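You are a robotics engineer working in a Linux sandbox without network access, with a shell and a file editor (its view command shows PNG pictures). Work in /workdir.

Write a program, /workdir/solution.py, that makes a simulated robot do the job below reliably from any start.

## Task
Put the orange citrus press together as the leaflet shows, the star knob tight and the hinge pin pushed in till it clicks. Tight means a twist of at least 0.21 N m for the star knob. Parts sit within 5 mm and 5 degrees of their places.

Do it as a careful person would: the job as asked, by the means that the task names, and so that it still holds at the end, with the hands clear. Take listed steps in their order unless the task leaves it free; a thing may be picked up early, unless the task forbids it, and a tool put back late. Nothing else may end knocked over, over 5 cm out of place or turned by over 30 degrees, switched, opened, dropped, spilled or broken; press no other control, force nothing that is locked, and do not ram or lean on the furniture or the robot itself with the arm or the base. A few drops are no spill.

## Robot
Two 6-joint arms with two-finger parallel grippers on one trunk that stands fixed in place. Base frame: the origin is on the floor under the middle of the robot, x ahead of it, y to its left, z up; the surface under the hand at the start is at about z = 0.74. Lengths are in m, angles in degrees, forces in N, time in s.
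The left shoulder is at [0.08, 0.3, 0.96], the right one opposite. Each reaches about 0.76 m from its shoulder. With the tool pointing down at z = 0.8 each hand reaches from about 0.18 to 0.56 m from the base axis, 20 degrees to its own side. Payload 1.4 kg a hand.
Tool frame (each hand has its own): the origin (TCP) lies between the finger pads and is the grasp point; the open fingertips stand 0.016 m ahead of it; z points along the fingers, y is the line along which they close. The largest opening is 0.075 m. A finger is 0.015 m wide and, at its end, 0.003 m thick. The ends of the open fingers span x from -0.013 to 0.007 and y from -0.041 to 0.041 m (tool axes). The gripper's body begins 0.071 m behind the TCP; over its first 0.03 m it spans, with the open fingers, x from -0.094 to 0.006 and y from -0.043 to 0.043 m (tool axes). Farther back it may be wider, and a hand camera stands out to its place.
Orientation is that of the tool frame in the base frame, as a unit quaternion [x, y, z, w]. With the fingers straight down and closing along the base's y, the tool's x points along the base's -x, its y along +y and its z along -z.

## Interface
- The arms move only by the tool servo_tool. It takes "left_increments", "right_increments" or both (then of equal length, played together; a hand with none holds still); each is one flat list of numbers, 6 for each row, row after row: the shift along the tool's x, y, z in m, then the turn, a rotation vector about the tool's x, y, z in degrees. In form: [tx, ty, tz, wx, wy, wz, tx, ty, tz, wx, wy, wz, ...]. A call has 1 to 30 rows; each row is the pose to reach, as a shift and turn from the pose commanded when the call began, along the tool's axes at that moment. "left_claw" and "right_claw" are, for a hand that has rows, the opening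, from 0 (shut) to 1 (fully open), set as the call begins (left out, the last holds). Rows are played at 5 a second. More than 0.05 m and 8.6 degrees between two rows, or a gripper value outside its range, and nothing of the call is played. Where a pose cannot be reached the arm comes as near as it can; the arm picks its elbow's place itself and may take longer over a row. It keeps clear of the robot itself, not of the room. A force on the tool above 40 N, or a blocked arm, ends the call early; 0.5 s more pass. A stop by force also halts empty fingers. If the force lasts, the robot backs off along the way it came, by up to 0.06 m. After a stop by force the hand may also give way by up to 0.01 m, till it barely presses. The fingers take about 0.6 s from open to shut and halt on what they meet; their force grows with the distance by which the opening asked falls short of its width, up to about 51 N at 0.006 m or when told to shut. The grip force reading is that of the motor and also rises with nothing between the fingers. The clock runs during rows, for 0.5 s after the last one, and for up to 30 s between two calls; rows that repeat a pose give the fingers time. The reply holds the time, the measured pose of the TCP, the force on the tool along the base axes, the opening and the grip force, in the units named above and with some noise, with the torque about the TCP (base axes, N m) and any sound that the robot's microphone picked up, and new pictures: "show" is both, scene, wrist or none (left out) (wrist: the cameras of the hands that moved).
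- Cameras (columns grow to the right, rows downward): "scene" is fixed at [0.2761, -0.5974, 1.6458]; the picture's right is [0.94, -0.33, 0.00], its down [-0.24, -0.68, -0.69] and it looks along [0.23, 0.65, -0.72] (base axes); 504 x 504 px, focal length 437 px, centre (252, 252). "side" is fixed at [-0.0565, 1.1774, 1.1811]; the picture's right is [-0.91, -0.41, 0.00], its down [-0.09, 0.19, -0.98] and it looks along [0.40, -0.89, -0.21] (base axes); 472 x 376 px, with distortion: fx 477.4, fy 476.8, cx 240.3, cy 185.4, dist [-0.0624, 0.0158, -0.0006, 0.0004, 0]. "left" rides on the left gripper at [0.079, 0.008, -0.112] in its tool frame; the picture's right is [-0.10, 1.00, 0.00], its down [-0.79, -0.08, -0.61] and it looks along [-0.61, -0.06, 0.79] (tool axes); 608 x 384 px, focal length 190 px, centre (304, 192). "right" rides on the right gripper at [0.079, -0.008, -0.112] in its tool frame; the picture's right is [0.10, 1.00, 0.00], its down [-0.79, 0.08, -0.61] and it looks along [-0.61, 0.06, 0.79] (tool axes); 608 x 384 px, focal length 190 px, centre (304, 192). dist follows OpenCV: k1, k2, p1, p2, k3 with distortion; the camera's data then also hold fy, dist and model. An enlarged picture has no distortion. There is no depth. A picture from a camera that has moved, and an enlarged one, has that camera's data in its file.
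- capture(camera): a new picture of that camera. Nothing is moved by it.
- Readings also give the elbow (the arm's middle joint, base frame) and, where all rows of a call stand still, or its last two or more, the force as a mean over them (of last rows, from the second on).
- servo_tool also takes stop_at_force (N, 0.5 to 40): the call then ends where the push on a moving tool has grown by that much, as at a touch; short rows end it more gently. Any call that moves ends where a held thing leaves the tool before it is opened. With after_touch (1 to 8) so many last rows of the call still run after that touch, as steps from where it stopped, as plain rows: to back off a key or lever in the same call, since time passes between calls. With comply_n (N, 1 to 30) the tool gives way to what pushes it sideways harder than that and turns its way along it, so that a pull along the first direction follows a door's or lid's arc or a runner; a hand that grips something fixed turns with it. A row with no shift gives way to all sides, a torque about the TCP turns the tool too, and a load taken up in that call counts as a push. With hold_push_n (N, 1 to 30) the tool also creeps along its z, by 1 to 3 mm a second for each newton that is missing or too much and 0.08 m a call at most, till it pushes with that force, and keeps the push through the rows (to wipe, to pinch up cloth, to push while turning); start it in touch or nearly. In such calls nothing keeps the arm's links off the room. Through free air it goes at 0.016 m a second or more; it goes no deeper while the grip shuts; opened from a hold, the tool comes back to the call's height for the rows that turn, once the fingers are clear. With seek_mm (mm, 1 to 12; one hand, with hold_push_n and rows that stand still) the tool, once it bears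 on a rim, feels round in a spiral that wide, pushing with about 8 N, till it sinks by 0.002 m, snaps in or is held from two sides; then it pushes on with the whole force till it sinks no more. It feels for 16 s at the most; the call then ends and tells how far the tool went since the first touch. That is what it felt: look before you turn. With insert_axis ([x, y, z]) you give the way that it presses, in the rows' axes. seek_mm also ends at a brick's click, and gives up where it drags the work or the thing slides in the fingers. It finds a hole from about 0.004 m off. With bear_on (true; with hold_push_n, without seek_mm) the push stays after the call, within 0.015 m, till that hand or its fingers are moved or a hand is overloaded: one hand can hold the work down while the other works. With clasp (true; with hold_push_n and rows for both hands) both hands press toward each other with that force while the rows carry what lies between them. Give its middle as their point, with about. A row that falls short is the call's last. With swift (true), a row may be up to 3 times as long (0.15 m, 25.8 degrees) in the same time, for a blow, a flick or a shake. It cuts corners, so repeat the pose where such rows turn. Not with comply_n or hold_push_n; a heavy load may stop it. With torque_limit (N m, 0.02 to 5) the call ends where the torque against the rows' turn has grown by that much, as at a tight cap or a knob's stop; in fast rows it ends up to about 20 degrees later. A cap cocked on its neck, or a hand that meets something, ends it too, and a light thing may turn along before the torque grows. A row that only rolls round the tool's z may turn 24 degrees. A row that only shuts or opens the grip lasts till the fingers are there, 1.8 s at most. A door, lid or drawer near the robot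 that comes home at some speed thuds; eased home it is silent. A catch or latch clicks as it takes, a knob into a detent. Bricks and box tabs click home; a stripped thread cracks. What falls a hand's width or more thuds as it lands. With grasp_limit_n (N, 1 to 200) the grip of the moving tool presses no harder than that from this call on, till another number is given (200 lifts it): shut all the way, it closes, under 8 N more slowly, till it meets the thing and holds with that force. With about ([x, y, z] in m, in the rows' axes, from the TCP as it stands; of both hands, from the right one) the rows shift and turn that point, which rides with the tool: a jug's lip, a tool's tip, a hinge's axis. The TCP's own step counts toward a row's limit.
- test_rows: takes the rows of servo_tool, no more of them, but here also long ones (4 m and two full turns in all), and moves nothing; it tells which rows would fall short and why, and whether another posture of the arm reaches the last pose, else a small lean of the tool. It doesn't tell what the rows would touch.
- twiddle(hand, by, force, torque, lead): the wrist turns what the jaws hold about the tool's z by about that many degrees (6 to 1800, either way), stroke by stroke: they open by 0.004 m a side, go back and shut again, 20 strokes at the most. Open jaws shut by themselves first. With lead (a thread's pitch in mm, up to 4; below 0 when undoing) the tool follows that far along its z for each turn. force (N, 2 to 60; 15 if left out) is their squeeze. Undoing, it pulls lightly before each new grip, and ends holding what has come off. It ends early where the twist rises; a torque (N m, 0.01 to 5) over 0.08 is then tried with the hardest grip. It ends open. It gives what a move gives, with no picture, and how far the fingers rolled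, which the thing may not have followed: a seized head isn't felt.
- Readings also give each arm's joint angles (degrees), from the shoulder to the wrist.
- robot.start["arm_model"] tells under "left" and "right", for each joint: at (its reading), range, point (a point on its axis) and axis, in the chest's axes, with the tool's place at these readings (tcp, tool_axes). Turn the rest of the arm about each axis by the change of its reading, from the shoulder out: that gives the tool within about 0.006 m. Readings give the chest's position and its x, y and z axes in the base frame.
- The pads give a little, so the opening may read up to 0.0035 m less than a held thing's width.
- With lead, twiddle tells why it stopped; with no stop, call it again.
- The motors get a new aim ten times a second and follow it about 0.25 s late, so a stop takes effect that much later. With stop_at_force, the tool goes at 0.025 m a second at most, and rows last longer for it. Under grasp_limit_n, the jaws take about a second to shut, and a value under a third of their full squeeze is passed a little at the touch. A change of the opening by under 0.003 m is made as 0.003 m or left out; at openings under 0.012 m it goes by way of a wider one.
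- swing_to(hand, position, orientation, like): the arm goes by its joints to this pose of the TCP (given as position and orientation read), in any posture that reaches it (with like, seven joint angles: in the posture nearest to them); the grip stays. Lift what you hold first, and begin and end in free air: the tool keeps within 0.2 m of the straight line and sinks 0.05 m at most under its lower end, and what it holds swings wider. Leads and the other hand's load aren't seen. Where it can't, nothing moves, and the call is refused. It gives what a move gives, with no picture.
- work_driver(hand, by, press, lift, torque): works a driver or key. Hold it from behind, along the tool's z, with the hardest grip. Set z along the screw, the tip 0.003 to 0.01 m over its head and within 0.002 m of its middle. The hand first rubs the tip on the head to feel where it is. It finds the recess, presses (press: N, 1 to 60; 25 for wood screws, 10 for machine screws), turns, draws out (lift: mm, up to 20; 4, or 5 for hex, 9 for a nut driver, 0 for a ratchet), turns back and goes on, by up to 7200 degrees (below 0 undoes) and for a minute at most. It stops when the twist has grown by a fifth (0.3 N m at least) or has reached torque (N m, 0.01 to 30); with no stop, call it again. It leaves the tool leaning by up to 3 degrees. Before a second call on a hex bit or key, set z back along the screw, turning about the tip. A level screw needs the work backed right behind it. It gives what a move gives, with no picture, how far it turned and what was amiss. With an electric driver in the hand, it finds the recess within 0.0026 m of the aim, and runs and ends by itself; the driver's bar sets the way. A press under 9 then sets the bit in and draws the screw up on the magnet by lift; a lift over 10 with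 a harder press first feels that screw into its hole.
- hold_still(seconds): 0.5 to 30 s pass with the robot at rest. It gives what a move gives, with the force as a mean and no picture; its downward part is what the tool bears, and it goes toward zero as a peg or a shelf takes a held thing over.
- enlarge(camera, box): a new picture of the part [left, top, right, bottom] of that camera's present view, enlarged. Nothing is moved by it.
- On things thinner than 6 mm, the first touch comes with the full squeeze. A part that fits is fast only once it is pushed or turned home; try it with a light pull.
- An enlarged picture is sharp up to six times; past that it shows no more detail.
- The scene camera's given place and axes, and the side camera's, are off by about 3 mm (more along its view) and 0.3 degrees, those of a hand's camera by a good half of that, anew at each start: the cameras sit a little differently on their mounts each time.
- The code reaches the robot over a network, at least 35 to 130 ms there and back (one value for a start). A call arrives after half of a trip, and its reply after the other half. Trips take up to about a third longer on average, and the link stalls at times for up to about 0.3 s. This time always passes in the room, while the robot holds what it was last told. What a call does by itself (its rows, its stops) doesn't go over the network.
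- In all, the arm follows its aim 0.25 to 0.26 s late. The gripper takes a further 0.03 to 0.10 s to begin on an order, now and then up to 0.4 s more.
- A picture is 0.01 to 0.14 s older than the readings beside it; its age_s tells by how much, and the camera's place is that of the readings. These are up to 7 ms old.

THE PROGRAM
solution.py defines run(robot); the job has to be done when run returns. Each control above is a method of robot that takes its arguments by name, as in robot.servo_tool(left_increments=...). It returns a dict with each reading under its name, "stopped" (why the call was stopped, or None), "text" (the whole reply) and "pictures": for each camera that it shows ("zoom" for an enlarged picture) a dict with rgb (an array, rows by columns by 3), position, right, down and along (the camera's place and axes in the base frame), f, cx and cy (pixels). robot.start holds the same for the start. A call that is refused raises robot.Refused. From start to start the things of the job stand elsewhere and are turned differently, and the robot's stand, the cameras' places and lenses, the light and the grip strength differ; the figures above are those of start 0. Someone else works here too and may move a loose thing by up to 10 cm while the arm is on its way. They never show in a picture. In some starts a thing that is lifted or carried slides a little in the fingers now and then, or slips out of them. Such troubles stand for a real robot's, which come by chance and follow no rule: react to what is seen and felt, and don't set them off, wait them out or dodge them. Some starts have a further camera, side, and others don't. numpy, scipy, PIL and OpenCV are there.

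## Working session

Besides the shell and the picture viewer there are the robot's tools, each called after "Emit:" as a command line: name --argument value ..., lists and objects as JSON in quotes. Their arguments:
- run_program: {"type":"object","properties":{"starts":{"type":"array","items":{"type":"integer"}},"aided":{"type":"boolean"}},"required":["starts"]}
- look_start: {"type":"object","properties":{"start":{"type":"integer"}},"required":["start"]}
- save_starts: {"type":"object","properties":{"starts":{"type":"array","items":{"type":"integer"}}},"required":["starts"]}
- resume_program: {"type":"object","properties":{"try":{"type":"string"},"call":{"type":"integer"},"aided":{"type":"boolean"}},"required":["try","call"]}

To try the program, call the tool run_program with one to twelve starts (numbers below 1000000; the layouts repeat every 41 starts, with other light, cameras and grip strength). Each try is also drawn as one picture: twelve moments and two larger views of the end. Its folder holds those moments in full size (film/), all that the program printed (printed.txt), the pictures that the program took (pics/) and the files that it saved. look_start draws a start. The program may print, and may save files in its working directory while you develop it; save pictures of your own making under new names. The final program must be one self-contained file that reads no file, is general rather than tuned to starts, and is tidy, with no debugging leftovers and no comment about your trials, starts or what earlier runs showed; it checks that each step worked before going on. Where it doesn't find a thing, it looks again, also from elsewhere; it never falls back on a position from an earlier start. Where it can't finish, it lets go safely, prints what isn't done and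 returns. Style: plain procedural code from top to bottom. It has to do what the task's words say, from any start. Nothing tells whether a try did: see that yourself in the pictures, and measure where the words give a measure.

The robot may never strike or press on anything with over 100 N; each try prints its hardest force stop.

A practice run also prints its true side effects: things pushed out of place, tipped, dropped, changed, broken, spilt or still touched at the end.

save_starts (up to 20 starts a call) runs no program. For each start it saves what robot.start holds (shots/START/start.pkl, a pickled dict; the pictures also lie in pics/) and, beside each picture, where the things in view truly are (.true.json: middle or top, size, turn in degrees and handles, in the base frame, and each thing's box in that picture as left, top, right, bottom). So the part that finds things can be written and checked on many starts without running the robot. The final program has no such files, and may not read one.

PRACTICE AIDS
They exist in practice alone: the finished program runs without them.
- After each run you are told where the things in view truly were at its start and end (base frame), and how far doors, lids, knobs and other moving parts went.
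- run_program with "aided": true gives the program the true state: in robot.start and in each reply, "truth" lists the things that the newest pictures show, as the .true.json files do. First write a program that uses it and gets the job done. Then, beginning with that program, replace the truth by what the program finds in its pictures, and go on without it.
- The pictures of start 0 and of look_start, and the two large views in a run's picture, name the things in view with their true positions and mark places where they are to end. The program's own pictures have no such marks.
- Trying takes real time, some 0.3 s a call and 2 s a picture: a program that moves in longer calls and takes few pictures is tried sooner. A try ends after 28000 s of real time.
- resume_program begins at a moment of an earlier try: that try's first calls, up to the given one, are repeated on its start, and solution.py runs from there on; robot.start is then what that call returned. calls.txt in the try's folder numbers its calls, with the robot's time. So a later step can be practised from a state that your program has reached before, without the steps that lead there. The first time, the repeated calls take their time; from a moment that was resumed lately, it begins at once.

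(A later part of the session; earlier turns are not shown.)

```bash
cd /workdir && cat src/i_move.py src/j_steps.py src/y_debug.py
```

```text
# ---------------------------------------------------------------- moving

PARKED = {'left': np.array([125.0, -10, 110, 75, 0, 0]), 'right': np.array([-125.0, -10, 110, 75, 0, 0])}


def servo(hand, readings, width=None, onward=False, **options):
    """One call: the hand goes through these readings, counted from where it reads now.

    With onward they count from where it was last sent instead, so that a push or a load is not made up for."""
    steps = inv(world['aim' if onward else 'reading'][hand]) @ np.array(readings)
    options[hand + '_increments'] = [float(v) for D in steps for v in (*D[:3, 3], *rotvec(D))]
    if width is not None:
        options[hand + '_claw'] = float(np.clip(width / 0.075, 0, 1))
    reply = note(world['robot'].servo_tool(**options))
    world['aim'][hand] = world['reading'][hand] if reply['stopped'] else readings[-1]
    world['heard'] += 'click' in reply['text']
    return reply


def follow(hand, path, pace=1.0, width=None, onward=False, **options):
    """Goes through a list of true poses, easing in and out. At pace 1 a row is 35 mm or 7 degrees at most.

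    Tells whether it got to the end without a stop."""
    path = [world['aim' if onward else 'reading'][hand]] + [reading_for(hand, T) for T in path]
    along = np.cumsum([0] + [max(np.array(gap(A, B)) / (0.035, 7)) / pace + 1e-9 for A, B in zip(path, path[1:])])
    count = int(np.ceil(along[-1] + min(2, along[-1])))
    marks = np.cumsum(np.minimum(1, np.minimum(np.arange(1, count + 1), np.arange(count, 0, -1)) / 2.5))
    marks = np.interp(marks / marks[-1] * along[-1], along, np.arange(len(path)))
    rows = [blend(path[k], path[k + 1], s - k) for s in marks for k in [min(int(s), len(path) - 2)]]
    for k, some in enumerate(np.array_split(rows, (len(rows) + 29) // 30)):
        if servo(hand, some, width, onward or k > 0, **options)['stopped']:
            return False
    return True


def glide(hand, T, pace=0.4, width=None, **options):
    return follow(hand, [blend(where(hand), T, s) for s in (0.25, 0.5, 0.75, 1)], pace, width, **options)


def settle(hand, T, within=0.0008, times=4):
    """Corrects the hand's pose, since the soft joints come to rest a little off."""
    for _ in range(times):
        distance, angle = gap(where(hand), T)
        if distance < within and angle < 800 * within:
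            break
        glide(hand, blend(where(hand), T, 1 if distance > 0.003 else 0.75), 0.3)


def relax(hand):
    """Sends the hand to where it is, so that it stops pushing."""
    follow(hand, [where(hand)], 0.2, onward=True)


def grip(hand, width):
    for _ in range(2):
        servo(hand, [world['aim'][hand]] * 3, width, onward=True)
        if width == 0 or abs(opening(hand) - width) < 0.004:
            break
    return opening(hand)


def load_of(hand):
    name = held_by(hand)
    return None if name is None else apply(world['value'][name], MESH[name]['shell'])


def find_path(hand, goal, width):
    """Tool poses to the goal, straight in the joints or by way of higher postures, that keep clear of everything."""
    tree, load = obstacles(), load_of(hand)
    start, end = arm_joints(hand, np.array([where(hand), goal]))[0]
    at_ends = gaps(hand, np.array([where(hand), goal]), width, tree, load, passing=True) - 0.002
    dice = np.random.default_rng(0)
    ways = [[start, end]]
    for size in np.repeat(np.geomspace(4, 45, 12), 30):
        vias = []
        for s in ([dice.uniform(0, 1)], [dice.uniform(0, 0.25), dice.uniform(0.75, 1)])[dice.integers(2)]:
            q = start + s * (end - start) + size * dice.normal(size=6) * (0.4, 0.3, 0.3, 0.5, 0.3, 0.3)
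            q += size * dice.uniform(0, 1) * np.array([0, -1, 0, 1, 0, 0])
            vias.append(np.clip(q, JOINT_LOW + (4, 40, 20, 4, 4, 4), JOINT_HIGH - (4, 4, 25, 4, 4, 4)))
        ways.append([start, *vias, end])
    best, best_lack = None, np.inf
    for way in ways:
        q = np.vstack([np.linspace(a, b, int(np.abs((b - a) * (1, 1, 1, 0.6, 0.6, 0.5)).max() / 2) + 2)[1:]
                       for a, b in zip(way, way[1:])])
        tools = np.array([arm_pose(hand, x) for x in q])
        went = np.cumsum(np.linalg.norm(np.diff(tools[:, :3, 3], axis=0, prepend=where(hand)[None, :3, 3]), axis=1))
        wanted = np.minimum(0.02, np.minimum(at_ends[0] + 0.15 * went, at_ends[1] + 0.15 * (went[-1] - went)))
        for some in (slice(None, None, 5), slice(None)):
            lack = (wanted[some] - gaps(hand, tools[some], width, tree, load, passing=True)).max()
            if lack >= best_lack:
                break
        else:
            best, best_lack = tools, lack
            if lack <= 0:
                break
    return best if best_lack < 0.008 else None


def travel(hand, goal, width=None):
    """Brings the hand to a pose through free air."""
    path = find_path(hand, goal, max(opening(hand), width or 0))
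    if path is None:
        raise Trouble('there is no clear way for the ' + hand + ' arm')
    if not follow(hand, path, 0.8 if held_by(hand) else 1.0, width):
        raise Trouble('the ' + hand + ' arm was stopped on its way')


def rise(hand, by):
    """Goes up by that much, or as far as the arm reaches."""
    poses = moved([where(hand)] * 9, np.linspace(0, by, 9)[:, None] * UP)
    spare = room(hand, poses)
    glide(hand, poses[np.cumprod(spare > min(spare[0], 1.0) - 1).sum() - 1])


def park(hand):
    """Swings an idle arm out of the other's way and out of the scene camera's view."""
    if abs(world['joints'][hand][0] - PARKED[hand][0]) > 10:
        travel(hand, arm_pose(hand, PARKED[hand]))


def other(hand):
    return HANDS[1 - HANDS.index(hand)]


# ---------------------------------------------------------------- finding everything

SEARCH_ORDER = ('board', 'stand', 'ring', 'lever', 'head', 'funnel', 'cone', 'pin', 'knob')


def missing():
    return [name for name in SEARCH_ORDER if name not in world['value']]


def look_for_missing(camera, views, fallen=False):
    plan = plan_view(views, AREA)
    for name in missing():
        if not find(camera, plan, name, RESTS[name], 0.3) and fallen and name in FALLEN:
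            find(camera, plan, name, FALLEN[name], 0.45)


def survey(wanted):
    """Finds what is not known: from the scene camera with the arms out of the way, then from the hands' cameras."""
    for hand in HANDS:
        park(hand)
    wide = photograph('scene', [(x, y, z) for x in AREA[:, 0] for y in AREA[:, 1] for z in (TABLE, 0.8)], 0)
    if not known('board'):
        find('scene', plan_view([wide], AREA), 'board', RESTS['board'], 0.3)
    near = photograph('scene', corners('board'), 0.07) if known('board') else None
    look_for_missing('scene', [view for view in (wide, near) if view], fallen=True)
    for hand, azimuth in (('left', -35), ('right', 35), ('left', 0), ('right', 0)):
        if set(missing()) & {'board', 'stand', wanted} and not held_by(hand):
            travel(hand, arm_pose(hand, np.array([azimuth, 5, 75, 75, 0, 0])))
            look_for_missing(hand, [enlarged(hand, [0, 0, *map(int, world['lens'][hand]['size'])])], fallen=True)
            park(hand)
    for name in ('board', 'stand', wanted):
        if not known(name):
            raise Trouble('the ' + TITLE[name] + ' is nowhere to be seen')
    reach = max(corners(name)[:, 0].max() for name in ['board', 'stand'] + loose_parts()) + 0.03
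    world['far'] = max(reach, world['far'] if world['tried'] else 0)


# ---------------------------------------------------------------- taking and putting down

SLIDE = spread((0.003, 0.001, 0.003), (2, 7, 2))


def lying(name, T):
    """How surely a part that was put down at T lies there."""
    if name == 'stand':
        return in_axes_of(T, spread((0.005, 0.005, 0.0004), (0.12, 0.12, 3)))
    return in_axes_of(T, spread((0.004, 0.004, 0.002), (3, 3, 6)))


def lose(name):
    forget(name)
    raise Trouble('the ' + TITLE[name] + ' is not where it was')


def look_at(hand, name, unless=None):
    return measure(photograph(hand, corners(name), 0.015), name, unless)


def measure_held(view, name):
    """Measures how a part sits in the fingers."""
    slide = in_axes_of(world['value'][name], SLIDE)
    doubt(name, slide / 50)
    return measure(view, name, slide) or measure(view, name, 6 * slide)


def check_held(hand, name):
    if not measure_held(photograph(hand, corners(name), 0.02), name):
        raise Trouble('the ' + TITLE[name] + ' is not in the fingers as it was')


def take(hand, name, grasp):
    """Looks at a part from close by and shuts the fingers on it."""
    park(other(hand))
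    travel(hand, where(name) @ grasp['T'] @ stand_off(name), open_for(grasp))
    for _ in range(3):
        if not look_at(hand, name, lying(name, where(name))):
            lose(name)
        waiting = where(name) @ grasp['T'] @ stand_off(name)
        if gap(where(hand), waiting)[0] < 0.004 and gap(where(hand), waiting)[1] < 3:
            break
        glide(hand, waiting)
    world['tried'].append((name, hand, grasp['T']))
    tool = where(name) @ grasp['T']
    if not glide(hand, tool @ blend(np.eye(4), stand_off(name), 0.1), 0.35, stop_at_force=20):
        glide(hand, tool @ stand_off(name))
        lose(name)
    settle(hand, tool, 0.001, 3)
    # The jaws centre the part and square it up; along the fingers it stays as it was met.
    off = offset_of(grasp['T'], inv(where(name)) @ where(hand)) * (1, 0, 1, 0, 1, 0)
    if abs(grip(hand, 0) - grasp['width'] + 0.001) > 0.006:
        grip(hand, open_for(grasp))
        glide(hand, tool @ stand_off(name))
        lose(name)
    seat = inv(nudge(grasp['T'], off))
    believe(name, seat, in_axes_of(seat, spread((0.0012, 0.0008, 0.0012), (1, 2, 1.5))), hand)


def let_go(hand):
    relax(hand)
    grip(hand, min(opening(hand) + 0.012, 0.075))


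def put_down(hand, name, spot):
    """Puts a part on the board."""
    spot = handiest(hand, name, spot, LIFT * UP)
    travel(hand, moved(spot, LIFT * UP) @ inv(world['value'][name]))
    measure_held(photograph(hand, corners(name), 0.02), name)
    settle(hand, moved(spot, 0.012 * UP) @ inv(world['value'][name]), 0.002, 2)
    glide(hand, spot @ inv(world['value'][name]), 0.15, stop_at_force=12)
    let_go(hand)
    believe(name, spot, lying(name, spot))
    glide(hand, where(hand) @ stand_off(name))
    if not look_at(hand, name, lying(name, spot)):
        lose(name)


def put_aside(hand, name):
    """Puts a part down wherever the hand can, as it holds it."""
    spots = free_spots(name, STEADY[name], 120)
    costs = holding_costs(hand, name, spots) + [tilt_of(T) / 30 for T in spots]
    if not np.isfinite(costs).any():
        raise Trouble('there is no room to put the ' + TITLE[name] + ' down')
    put_down(hand, name, spots[costs.argmin()])


def move_stand():
    """Slides the stand to where the left arm can work straight above it, raising only the column's end."""
    grasp, path = choose_stand_carry()
    swept = cKDTree(carried(path, MESH['stand base']['shell']).reshape(-1, 3))
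    for name in loose_parts():
        if swept.query(corners(name))[0].min() < 0.008 and not over_board(corners(name), 0.01).all():
            return carry(name, aside=True)
    take('left', 'stand', grasp)
    by = np.unwrap([yaw_of(where('stand'))] + [yaw_of(T) for T in path], period=360)
    tools = stand_path(where('stand'), path[-1], by[-1] - by[0]) @ inv(world['value']['stand'])
    if follow('left', moved(tools[:1], STAND_LIFT * UP), 0.15, onward=True):
        follow('left', moved(tools, STAND_LIFT * UP), 0.45, onward=True)
    follow('left', [moved(world['aim']['left'] @ inv(world['reading']['left']) @ where('left'), -STAND_LIFT * UP)], 0.1, onward=True)
    spot = shift(*where('stand')[:2, 3], TABLE) @ turn('z', yaw_of(where('stand')))
    relax('left')
    grip('left', open_for(grasp))
    believe('stand', spot, lying('stand', spot))
    glide('left', spot @ grasp['T'] @ stand_off('stand'))
    if not look_at('left', 'stand', 2 * lying('stand', spot)):
        lose('stand')


def stand_is_handy():
    distance, angle = gap(where('stand'), stand_spot(0))
    return distance < 0.02 and angle < 10


# ---------------------------------------------------------------- fitting

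NEARBY = dict(ring=['stand'], funnel=['ring', 'stand'], cone=['ring', 'funnel'], head=['ring', 'stand'],
              knob=['head'], lever=['head'], pin=['head'])


def off_place(name):
    """How far a part is from its place: out along its way in, to the side, and the angle."""
    T = place_of(name)
    out = (where(name) - T)[:3, 3] @ way_out(name)
    angle = min(gap(where(name), T @ turned)[1] for turned in SYMMETRY[name])
    if name in ('funnel', 'cone', 'knob', 'pin'):
        axis = 0 if name == 'pin' else 2
        angle = np.degrees(np.arccos(min(where(name)[:3, axis] @ T[:3, axis], 1)))
    return out, np.linalg.norm((where(name) - T)[:3, 3] - out * way_out(name)), angle


def is_seated(name):
    if world['on'].get(name) != 'stand':
        return False
    out, aside, angle = off_place(name)
    return np.hypot(out, aside) < 0.004 and angle < 4.5


def look_at_fit(hand, name):
    """Measures a held part and the parts of the press that it is to meet, in one picture."""
    near = apply(place_of(name), MESH[name]['shell'])
    near = near[np.linalg.norm(near - place_of(name)[:3, 3], axis=1) < 0.1]
    view = photograph(hand, np.vstack([near, moved(place_of(name), 0)[None, :3, 3], corners(name)]), 0.025)
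    if not measure_held(view, name):
        raise Trouble('the ' + TITLE[name] + ' is not in the fingers as it was')
    if not any([measure(view, part) for part in NEARBY[name]]):
        doubt('stand', lying('stand', where('stand')))
        if not any([measure(view, part) for part in NEARBY[name]]):
            lose('stand')


def tool_for(name, turned, out):
    """The tool pose at which the held part is so far out from its place."""
    return moved(place_of(name) @ turned, out * way_out(name)) @ inv(world['value'][name])


def line_up(hand, name, turned, out):
    for _ in range(4):
        look_at_fit(hand, name)
        distance, angle = gap(where(hand), tool_for(name, turned, out))
        settle(hand, tool_for(name, turned, out))
        if distance < 0.002 and angle < 1:
            break


def wiggle_in(hand, name, turned, start, end, radius):
    """Goes in along a helix, so that a part that lands on an edge finds its way."""
    across = np.cross(way_out(name), where('stand')[:3, 0]), where('stand')[:3, 0]
    rows = []
    for s in np.linspace(0, 1, 31)[1:]:
        sway = radius * min(1, 4 * s, 6 * (1 - s)) * (np.sin(8 * np.pi * s) * across[0] + 0.6 * np.cos(6 * np.pi * s) * across[1])
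        rows.append(reading_for(hand, moved(tool_for(name, turned, start + s * (end - start)), sway)))
    servo(hand, rows, stop_at_force=16)


def bring(hand, name):
    """Brings a held part to the mouth of its fit. Gives the symmetric turn at which it is to go in."""
    turned = inv(place_of(name)) @ handiest(hand, name, place_of(name), ENTRY[name] * way_out(name))
    travel(hand, tool_for(name, turned, ENTRY[name] + 0.006))
    if ENTRY[name] - MOUTH[name] > 0.01:
        line_up(hand, name, turned, ENTRY[name])
    glide(hand, tool_for(name, turned, MOUTH[name] + 0.004), 0.2, stop_at_force=12)
    line_up(hand, name, turned, MOUTH[name] + 0.003)
    return turned


def slide_in(hand, name, turned, end):
    """Puts a held part in through the mouth of its fit, to so far from its place."""
    for radius in (0.0015 * (name == 'lever'), 0.002, 0.003, 0.002):
        if radius:
            wiggle_in(hand, name, turned, MOUTH[name] + 0.002, MOUTH[name] - 0.009, radius)
        else:
            glide(hand, tool_for(name, turned, MOUTH[name] - 0.009), 0.08, stop_at_force=14)
        look_at_fit(hand, name)
        if off_place(name)[0] < MOUTH[name] - 0.005:
            glide(hand, tool_for(name, turned, end - 0.001), 0.12, stop_at_force=14)
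            look_at_fit(hand, name)
            if off_place(name)[0] < end + 0.004:
                return
        relax(hand)
        glide(hand, moved(where(hand), (MOUTH[name] + 0.004 - off_place(name)[0]) * way_out(name)), 0.2)
        line_up(hand, name, turned, MOUTH[name] + 0.003)
    glide(hand, tool_for(name, turned, ENTRY[name] + 0.006), 0.2)
    raise Trouble('the ' + TITLE[name] + ' does not go in')


def leave(hand, name, turned, out=0.0):
    """Lets go of a part in the press and looks at how it sits."""
    let_go(hand)
    believe(name, inv(where('stand')) @ moved(place_of(name) @ turned, out * way_out(name)), spread(0.001, 1.5), 'stand')
    glide(hand, where(hand) @ stand_off(name))
    view = photograph(hand, corners(name), 0.025)
    for part in NEARBY[name]:
        measure(view, part)
    measure(view, name, spread(0.004, 6))


def screw_on(hand, turned):
    """Sets the knob on the stud and turns it down."""
    glide(hand, tool_for('knob', turned, MOUTH['knob'] - 0.004), 0.06, stop_at_force=8)
    for _ in range(4):
        reply = note(world['robot'].twiddle(hand=hand, by=900, force=15, torque=0.35, lead=1.25))
        log(reply['text'], off_place('knob'))
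        world['aim'][hand] = world['reading'][hand]
        if reply['stopped']:
            break
    leave(hand, 'knob', turned)


def carry(name, aside=False):
    """Takes a part and fits it, or brings it to a spot from which it can be fitted."""
    hand, grasp, spot = choose_carry(name, aside)
    take(hand, name, grasp)
    glide(hand, moved(where(hand), LIFT * UP))
    check_held(hand, name)
    if spot is not None:
        return put_down(hand, name, spot)
    if not np.isfinite(holding_costs(hand, name, place_of(name)[None], ENTRY[name] * way_out(name))[0]):
        return put_aside(hand, name)
    turned = bring(hand, name)
    if name == 'knob':
        return screw_on(hand, turned)
    slide_in(hand, name, turned, 0.003 if name == 'pin' else 0)
    if name == 'pin':
        glide(hand, tool_for(name, turned, -0.012), 0.05, stop_at_force=20)
        log(world['reply']['text']); look_at_fit(hand, name); log(off_place(name))
    leave(hand, name, turned)


# ---------------------------------------------------------------- the job

def recover():
    """After trouble: gets the hands up and empty."""
    for hand in HANDS:
        if abs(world['joints'][hand][0] - PARKED[hand][0]) > 10:
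            rise(hand, 0.06)


def next_step():
    """Does the next thing that is to be done. Tells whether there was one."""
    name = next((name for name in PARTS[1:] if world['on'].get(name) != 'stand'), None)
    if name is None:
        return False
    if set(missing()) & {'board', 'stand', name}:
        survey(name)
    elif any(map(held_by, HANDS)):
        hand = next(hand for hand in HANDS if held_by(hand))
        put_aside(hand, held_by(hand))
    elif name == 'ring' and not stand_is_handy():
        move_stand()
    else:
        carry(name)
    return True


def run(robot):
    begin(robot)
    for hand in HANDS:
        rise(hand, 1.01 - where(hand)[2, 3])
    troubles = 0
    for _ in range(60):
        try:
            if not next_step():
                break
        except Trouble as trouble:
            log('TROUBLE', trouble)
            troubles += 1
            if troubles > 7:
                break
            recover()
    for hand in HANDS:
        park(hand)


# ================================================================ debug only
import time, pickle, traceback, copy, os
np.set_printoptions(precision=1, suppress=True, linewidth=220)
LOGF = open('log.txt', 'w', buffering=1)
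DBG = dict(n=0, calls=0, truth={}, last=None)
TN = dict(ring='ring arm', head='fork head', lever='press lever', pin='hinge pin', knob='star knob', cone='reamer cone', funnel='juice funnel', stand='citrus press stand', board='parts board')
def log(*a): print(*a, file=LOGF)
def _centre(n):
    V = MESH[n]['V']; lo = V.min(0)
    if n in ('stand', 'cone'): lo[2] = 0
    return (V.max(0) + lo) / 2
def _err(n):
    t = DBG['truth'].get(TN.get(n))
    if t is None or not known(n): return ''
    return 'err %s' % (1000 * (apply(where(n), _centre(n)) - t['centre']))
def _state(): return copy.deepcopy({k: v for k, v in world.items() if k not in ('robot', 'reply')} | dict(reply={k: v for k, v in world['reply'].items() if k not in ('pictures', 'truth')}))
class _Spy:
    def __init__(s, robot):
        s.robot, s.start, s.Refused = robot, robot.start, robot.Refused
        s.got(robot.start)
    def got(s, reply):
        tr = reply.get('truth')
        if tr: DBG['truth'].update({t['name']: t for t in tr})
        for k in reply:
            if k not in DBG.setdefault('keys', set(reply)) and k not in ('pictures', 'truth') and not any(w in k for w in ('joints allow', 'mean force', 'times; it has', 'enlarged')): log('   EXTRA', k, reply[k])
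        return reply
    def __getattr__(s, name):
        def call(**k):
            DBG['calls'] += 1
            return s.got(getattr(s.robot, name)(**k))
        return call
_begin = begin
def begin(robot): _begin(_Spy(robot))
_servo = servo
def servo(hand, readings, width=None, onward=False, **options):
    r = _servo(hand, readings, width, onward, **options)
    D = world['reading'][hand]; B = readings[-1]
    log('  #%d s %s n%d %s%s%s off %s %.1f F%s w%.1f %s' % (DBG['calls'], hand[0], len(readings), 'on ' * onward, '' if width is None else 'w=%.0f ' % (1000 * width), ' '.join(map(str, options.values())),
        1000 * (D - B)[:3, 3], gap(D, B)[1], np.round(r[hand + '_wrist_force']).astype(int), 1000 * opening(hand), r['stopped'] or ''))
    return r
_enlarged = enlarged
def enlarged(camera, box):
    v = _enlarged(camera, box); v['id'] = DBG['calls']
    cv2.imwrite('v%03d.jpg' % v['id'], v['rgb'][..., ::-1], [1, 97])
    return v
_best_fit = best_fit
def best_fit(view, name, slack=0.0):
    t = time.process_time(); DBG['n'] += 1
    with open('fits.pkl', 'ab') as f: pickle.dump((DBG['n'], {k: view[k] for k in ('f', 'centre', 'size', 'camera', 'frame', 'id')}, name, slack, _state()), f)
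    fit = _best_fit(view, name, slack); fit['n'] = DBG['n']; fit['T_'] = fit['T']
    log('  m%d #%d %s %s%s %s sc%.2f ev%.0f su%.0f co%.2f len%.0f d%s%s %.1fs' % (DBG['n'], view['id'], view['frame'][0], name, '~' * int(np.ndim(slack) > 0), 'ok' if convincing(fit) else 'NO', fit['score'], fit['evidence'], fit['surprise'], fit['colour'], 1000 * fit['length'], 1000 * fit['offset'][:3], np.degrees(fit['offset'][3:]), time.process_time() - t))
    return fit
_learn = learn
def learn(name, fit):
    _learn(name, fit)
    log('    learn m%d %s %s' % (fit['n'], _err(name), 'off %.1f %.1f %.1f' % tuple(np.array(off_place(name)) * (1000, 1000, 1)) if name in MATE and known(MATE[name]) and known('stand') and np.linalg.norm((where(name) - place_of(name))[:3, 3]) < 0.13 else ''))
def _traced(name):
    f = globals()[name]
    def g(*a, **k):
        short = [x if isinstance(x, str) else ('lean%.0f w%.0f' % (np.degrees(np.arccos(-x['T'][2, 2])), 1000 * x['width']) if isinstance(x, dict) and 'T' in x else '%.4g' % x if isinstance(x, float) else '.') for x in a]
        log('%s(%s) #%d' % (name, ' '.join(short), DBG['calls'])); t = time.process_time()
        if name == 'next_step':
            with open('steps.pkl', 'ab') as h: pickle.dump((DBG['calls'], _state()), h)
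        r = f(*a, **k)
        if name.startswith(('choose', 'find')) and time.process_time() - t > 3: log('   cpu %.1fs' % (time.process_time() - t))
        return r
    globals()[name] = g
for _n in 'next_step take put_down put_aside move_stand line_up bring slide_in wiggle_in leave find survey screw_on click_pin recover'.split():
    if _n in globals(): _traced(_n)
_run = run
def run(robot):
    t = time.time()
    try: _run(robot)
    except Exception:
        log(traceback.format_exc()); print(traceback.format_exc()[-200:])
    log('END calls', DBG['calls'], 'real %.0fs cpu %.0fs' % (time.time() - t, time.process_time()), 'fitted', [n for n in PARTS if world['on'].get(n) == 'stand'])
```

```bash
cd /workdir && cat brief.sh; ls runs | tail -8; grep -n "bring(right knob\|bring(left knob" runs/012_start8/log.txt; wc -l runs/012_*/log.txt; awk '/take\(.* knob/{f=1} f' runs/012_start8/log.txt | cut -c1-260 | head -150
```

```text
#!/bin/bash
# brief.sh RUNNO : one paragraph a start
for d in /workdir/runs/$1_*; do echo "== $(basename $d)"; grep -v '^  ' $d/log.txt | grep -v '^next_step\|^line_up\|^find\|^bring' | sed 's/(left /(l /;s/(right /(r /;s/ \.//g' | tr '\n' ' ' | cut -c1-${2:-1500}; echo; done
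011_start31
011_start34
011_start35
011_start8
012_start14
012_start22
012_start6
012_start8
416:bring(left knob) #177
  1199 runs/012_start14/log.txt
   450 runs/012_start22/log.txt
   533 runs/012_start6/log.txt
  1051 runs/012_start8/log.txt
  3233 total
take(left knob lean0 w29) #168
  #169 s l n15 w=49  off [0.  1.8 2.7] 0.4 F[-2  3  2] w48.6 
  m162 #170 l knob ok sc0.76 ev13 su2 co0.90 len102 d[-2.  -3.2  0.4][-0.2 -0.1  0.3] 0.1s
  m163 #170 l knob~ ok sc0.76 ev15 su0 co0.89 len102 d[-1.8 -3.3  0.3][-0.5 -1.   0.3] 0.1s
    learn m162 err [-2.4  1.4  0.9] 
  #171 s l n1  off [-0.6  0.7 -1. ] 0.2 F[-1  2  1] w48.6 
  m164 #172 l knob ok sc0.77 ev14 su1 co0.90 len102 d[ 0.2 -0.4  0.2][-0.   0.   0.1] 0.0s
  m165 #172 l knob~ ok sc0.77 ev16 su0 co0.90 len102 d[ 0.1 -0.5  0.3][-0.2  0.1  0.1] 0.1s
    learn m164 err [-2.4  1.2  0.9] 
  #173 s l n5 20 off [-0.2 -0.3  0.2] 0.4 F[1 0 1] w48.6 
  #174 s l n1  off [ 0.5 -0.3 -0.5] 0.4 F[ 1 -1  1] w48.6 
  #175 s l n3 on w=0  off [-0.3 -0.7 -1.1] 0.2 F[-1  1  0] w30.8 
  #176 s l n5  off [ 0.8  0.4 -2.3] 0.2 F[ 0  0 -2] w30.8 
  m166 #177 l knob ok sc0.84 ev8 su2 co0.97 len58 d[ 1.  -0.1  2.2][0.1 1.6 0.1] 0.1s
  m167 #177 l knob~ ok sc0.85 ev10 su0 co0.97 len58 d[ 0.9 -0.1  2.3][0.1 1.7 0.2] 0.1s
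    learn m166 err [-1.7  2.9  1.9] 
bring(left knob) #177
  #178 s l n17  off [-1.6  1.4  0.6] 0.5 F[-1 -1  1] w30.8 
  #179 s l n3 12 off [ 0.2 -2.   0.4] 0.4 F[-3  1  0] w30.8 
line_up(left knob . 0.015) #179
  m168 #180 l knob ok sc0.75 ev8 su1 co0.97 len59 d[ 0.5 -0.  -0.4][ 0.3  0.2 -0.2] 0.0s
  m169 #180 l knob~ ok sc0.76 ev9 su0 co0.97 len60 d[ 0.6  0.  -0.5][ 0.6  0.2 -0.3] 0.1s
    learn m168 err [-2.4  2.5 -1.3] off 16.4 2.5 0.6
  m170 #180 l head ok sc0.53 ev9 su1 co1.00 len98 d[-0.5 -0.1  0.3][-0.4  0.2 -0.3] 0.1s
    learn m170 err [-3.   3.5 -1.4] off -1.0 0.5 0.7
  #181 s l n1  off [-0.2  0.3 -0.4] 0.3 F[ 2 -1  0] w30.8 
  m171 #182 l knob ok sc0.68 ev8 su0 co0.97 len60 d[ 0.1 -0.1 -0. ][ 0.1 -0.5 -0.1] 0.0s
  m172 #182 l knob~ ok sc0.69 ev8 su0 co0.95 len59 d[ 0.2 -0.1 -0. ][ 0.  -0.7 -0.4] 0.1s
    learn m171 err [-2.5  4.6 -1.6] off 15.1 0.8 0.7
  m173 #182 l head NO sc0.50 ev-3 su11 co1.00 len93 d[ 0.1  1.5 -0.3][-0.2 -0.  -0.1] 0.0s
  m174 #182 l head ok sc0.49 ev8 su0 co0.97 len91 d[0.  1.6 0.1][-0.2 -0.1 -0.3] 0.1s
    learn m174 err [-3.1  5.1 -1.3] off -1.0 0.5 0.6
  #183 s l n1  off [ 0.4 -0.2 -0.4] 0.4 F[-1 -2  0] w30.8 
screw_on(left .) #183
  #184 s l n6 8 off [-0.1 -0.6  0.6] 0.2 F[ 2 -1  2] w30.8 
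   EXTRA fingers rolled 900.0
   EXTRA strokes 7
time_s: 293.0
left_position: [0.3057, 0.2973, 0.9685]
left_orientation: [-0.022, 1.0, -0.008, 0.021]
left_wrist_force: [2.4, -0.8, 1.0]
left_mean force: [2.17, -0.18, 0.67]
left_ft_torque: [-0.02, 0.0, 0.02]
left_gripper_width: 0.0483
left_gripper_force: 0.1
left_joint angles: [-0.4, 1.6, 0.0, 105.2, 70.7, 89.0, 2.2]
left_elbow: [0.0872, 0.3, 1.2241]
right_position: [-0.056, -0.4669, 0.9988]
right_orientation: [0.887, 0.46, -0.04, 0.021]
right_wrist_force: [0.4, -0.1, -0.3]
right_mean force: [0.12, -0.06, 0.22]
right_ft_torque: [0.03, 0.0, -0.01]
right_gripper_width: 0.0751
right_gripper_force: 0.1
right_joint angles: [-124.9, -10.0, 0.0, 108.7, 76.1, 90.0, 0.3]
right_elbow: [0.0752, -0.279, 1.2201]
chest position: [-0.0001, -0.0001, 0.9601]
chest axes: [[1.0, 0.0, 0.0], [0.0, 1.0, 0.0], [0.0, 0.0, 1.0]]
fingers rolled: 900.0
strokes: 7 (np.float64(0.002295562366755413), np.float64(0.002655914853621164), np.float64(0.6984837857492757))
   EXTRA fingers rolled 830.0
   EXTRA strokes 6
time_s: 364.2
left_position: [0.3052, 0.2972, 0.9651]
left_orientation: [0.797, 0.603, 0.006, 0.025]
left_wrist_force: [-0.7, -0.6, 0.1]
left_mean force: [0.52, 0.11, 0.53]
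left_ft_torque: [-0.01, 0.03, 0.02]
left_gripper_width: 0.0718
left_gripper_force: 0.1
left_joint angles: [9.9, -9.8, 0.0, 116.7, 70.5, 88.6, -95.8]
left_elbow: [0.035, 0.304, 1.22]
right_position: [-0.0561, -0.4669, 0.9988]
right_orientation: [0.887, 0.46, -0.04, 0.021]
right_wrist_force: [0.7, 0.2, 0.3]
right_mean force: [-0.14, -0.15, 0.07]
right_ft_torque: [0.05, 0.03, -0.01]
right_gripper_width: 0.0751
right_gripper_force: 0.1
right_joint angles: [-124.9, -10.0, 0.0, 108.7, 76.1, 90.0, 0.3]
right_elbow: [0.0752, -0.279, 1.2201]
chest position: [-0.0001, -0.0001, 0.9601]
chest axes: [[1.0, 0.0, 0.0], [0.0, 1.0, 0.0], [0.0, 0.0, 1.0]]
fingers rolled: 830.0
strokes: 6 (np.float64(-0.0014023696015678835), np.float64(0.002012053652912467), np.float64(2.7244039457166336))
   EXTRA fingers rolled 360.0
   EXTRA strokes 3
time_s: 423.9
left_position: [0.3032, 0.2955, 0.9646]
left_orientation: [-0.608, 0.794, -0.013, -0.005]
left_wrist_force: [-0.8, -0.3, 0.0]
left_mean force: [-0.52, -0.17, -0.58]
left_ft_torque: [-0.03, 0.16, 0.06]
left_gripper_width: 0.0316
left_gripper_force: 10.2
left_joint angles: [-9.5, -3.1, 0.0, 111.4, 71.6, 88.4, 65.4]
left_elbow: [0.0659, 0.3011, 1.224]
right_position: [-0.0561, -0.467, 0.9988]
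right_orientation: [0.886, 0.461, -0.04, 0.021]
right_wrist_force: [0.0, -0.9, 0.8]
right_mean force: [-0.07, -0.06, 0.07]
right_ft_torque: [-0.04, -0.02, -0.05]
right_gripper_width: 0.0751
right_gripper_force: 0.0
right_joint angles: [-124.9, -10.0, 0.0, 108.7, 76.1, 90.0, 0.3]
right_elbow: [0.0752, -0.279, 1.2201]
chest position: [-0.0001, -0.0001, 0.9601]
chest axes: [[1.0, 0.0, 0.0], [0.0, 1.0, 0.0], [0.0, 0.0, 1.0]]
fingers rolled: 360.0
strokes: 3
stopped: the grip shut on nothing (np.float64(-0.002238131811602617), np.float64(0.0030074684750935935), np.float64(2.4396099322003826))
leave(left knob .) #187
  #188 s l n1 on  off [ 0.5 -0.5  0.2] 2.4 F[-1  1  1] w29.7 
  #189 s l n3 on w=42  off [1.  0.4 0.2] 0.2 F[-2  1  0] w41.6 
  #190 s l n5  off [ 0.9  0.9 -1.8] 0.4 F[ 1  0 -1] w41.6 
  m175 #191 l head ok sc0.37 ev10 su2 co0.88 len211 d[-1.2 -2.5  0.2][0.  0.4 0.3] 0.1s
    learn m175 err [-3.   4.8 -1.3] off -1.0 0.5 0.7
  m176 #191 l knob NO sc0.66 ev-31 su44 co0.93 len101 d[ 0.1  0.9 -2.1][ -0.4   2.6 -14. ] 0.1s
  m177 #191 l knob~ ok sc0.72 ev11 su4 co0.88 len101 d[ 0.4  1.  -2.1][  0.1   1.5 -16.4] 0.2s
    learn m177 err [-3.   5.2 -2.6] off -1.9 1.0 1.5
next_step() #191
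take(right lever lean45 w11) #191
  #192 s l n17  off [ 2.4 -1.3  1.4] 0.6 F[-1  2  2] w41.6 
  #193 s r n18 w=31  off [-0.6  0.8  0.1] 0.7 F[-4  4 -1] w30.8 
  #194 s r n17 on w=31  off [ 0.7 -4.7  0.6] 0.6 F[-4 -1  1] w30.8 
  m178 #195 r lever ok sc0.60 ev31 su8 co0.87 len345 d[  6.9   8.4 -14.6][-2.9 -2.6 -2. ] 0.1s
  m179 #195 r lever~ ok sc0.59 ev37 su1 co0.87 len346 d[  7.2   8.5 -14.6][-3.2 -2.7 -2. ] 0.1s
    learn m179 err [-1.6  3.6  2. ] 
  #196 s r n3  off [0.5 2.  1.5] 1.2 F[-7 -2  1] w30.8 
  m180 #197 r lever ok sc0.61 ev37 su1 co0.88 len325 d[-0.4  0.6  0.3][ 0.  -0.1 -0. ] 0.1s
  m181 #197 r lever~ ok sc0.61 ev37 su0 co0.88 len324 d[-0.4  0.8  0.4][-0.1 -0.1 -0.1] 0.1s
    learn m180 err [-2.3  4.2  2.5] 
  #198 s r n6 20 off [-3.2  0.6 -0.2] 0.4 F[-5 -2  1] w30.8 
  #199 s r n2  off [ 1.9 -0.3 -0.7] 0.2 F[0 0 0] w30.8 
  #200 s r n1  off [-1.3 -1.1 -2.8] 0.4 F[ 6  2 -1] w30.8 
  #201 s r n1  off [-0.2 -0.  -0.9] 0.2 F[ 0  0 -1] w30.8 
  #202 s r n3 on w=0  off [-0.6  0.3 -0.2] 0.3 F[5 1 0] w11.1 
  #203 s r n5  off [-2.8 -2.  -4.7] 0.9 F[-2 -2 -4] w11.1 
  m182 #204 r lever ok sc0.72 ev21 su3 co1.00 len166 d[-4.1 -0.   2.1][ 0.5  0.1 -0.1] 0.1s
  m183 #204 r lever~ ok sc0.72 ev23 su1 co1.00 len166 d[-4.1 -0.   2.1][ 0.5  0.2 -0.1] 0.1s
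    learn m182 err [-1.1  7.8  5.4] 
put_down(right lever .) #204
  #205 s r n8  off [-1.4 -3.7 -1. ] 0.6 F[ 4  2 -3] w11.1 
  m184 #206 r lever ok sc0.72 ev24 su0 co1.00 len171 d[-0.8 -0.1 -0.3][ 0.1 -0.   0. ] 0.1s
  m185 #206 r lever~ ok sc0.72 ev25 su0 co1.00 len173 d[-0.8 -0.2 -0.3][ 0.2 -0.1  0. ] 0.1s
    learn m184 err [-0.3  4.   0.4] 
  #207 s r n4  off [0.7 0.3 4.1] 0.2 F[-1 -1 -1] w11.1 
  #208 s r n1  off [ 1.   0.3 -0.8] 0.1 F[1 0 0] w11.1 
  #209 s r n5 12 off [-0.8  0.6  0.5] 0.2 F[1 0 0] w11.1 
  #210 s r n1 on  off [-0.1  0.8 -0.4] 0.1 F[ 1 -1  1] w11.1 
```

```bash
cd /workdir && ls runs/012_start8 | grep -v '^v[0-9]' ; cat runs/012_start8/printed.txt | head; grep -n "twiddle" runs/012_start8/calls.txt | cut -c1-300
```

```text
calls.txt
film
film.png
fits.pkl
log.txt
pics
printed.txt
solution.py
steps.pkl
185:185 293.0 s twiddle
186:186 364.2 s twiddle
187:187 423.9 s twiddle
```

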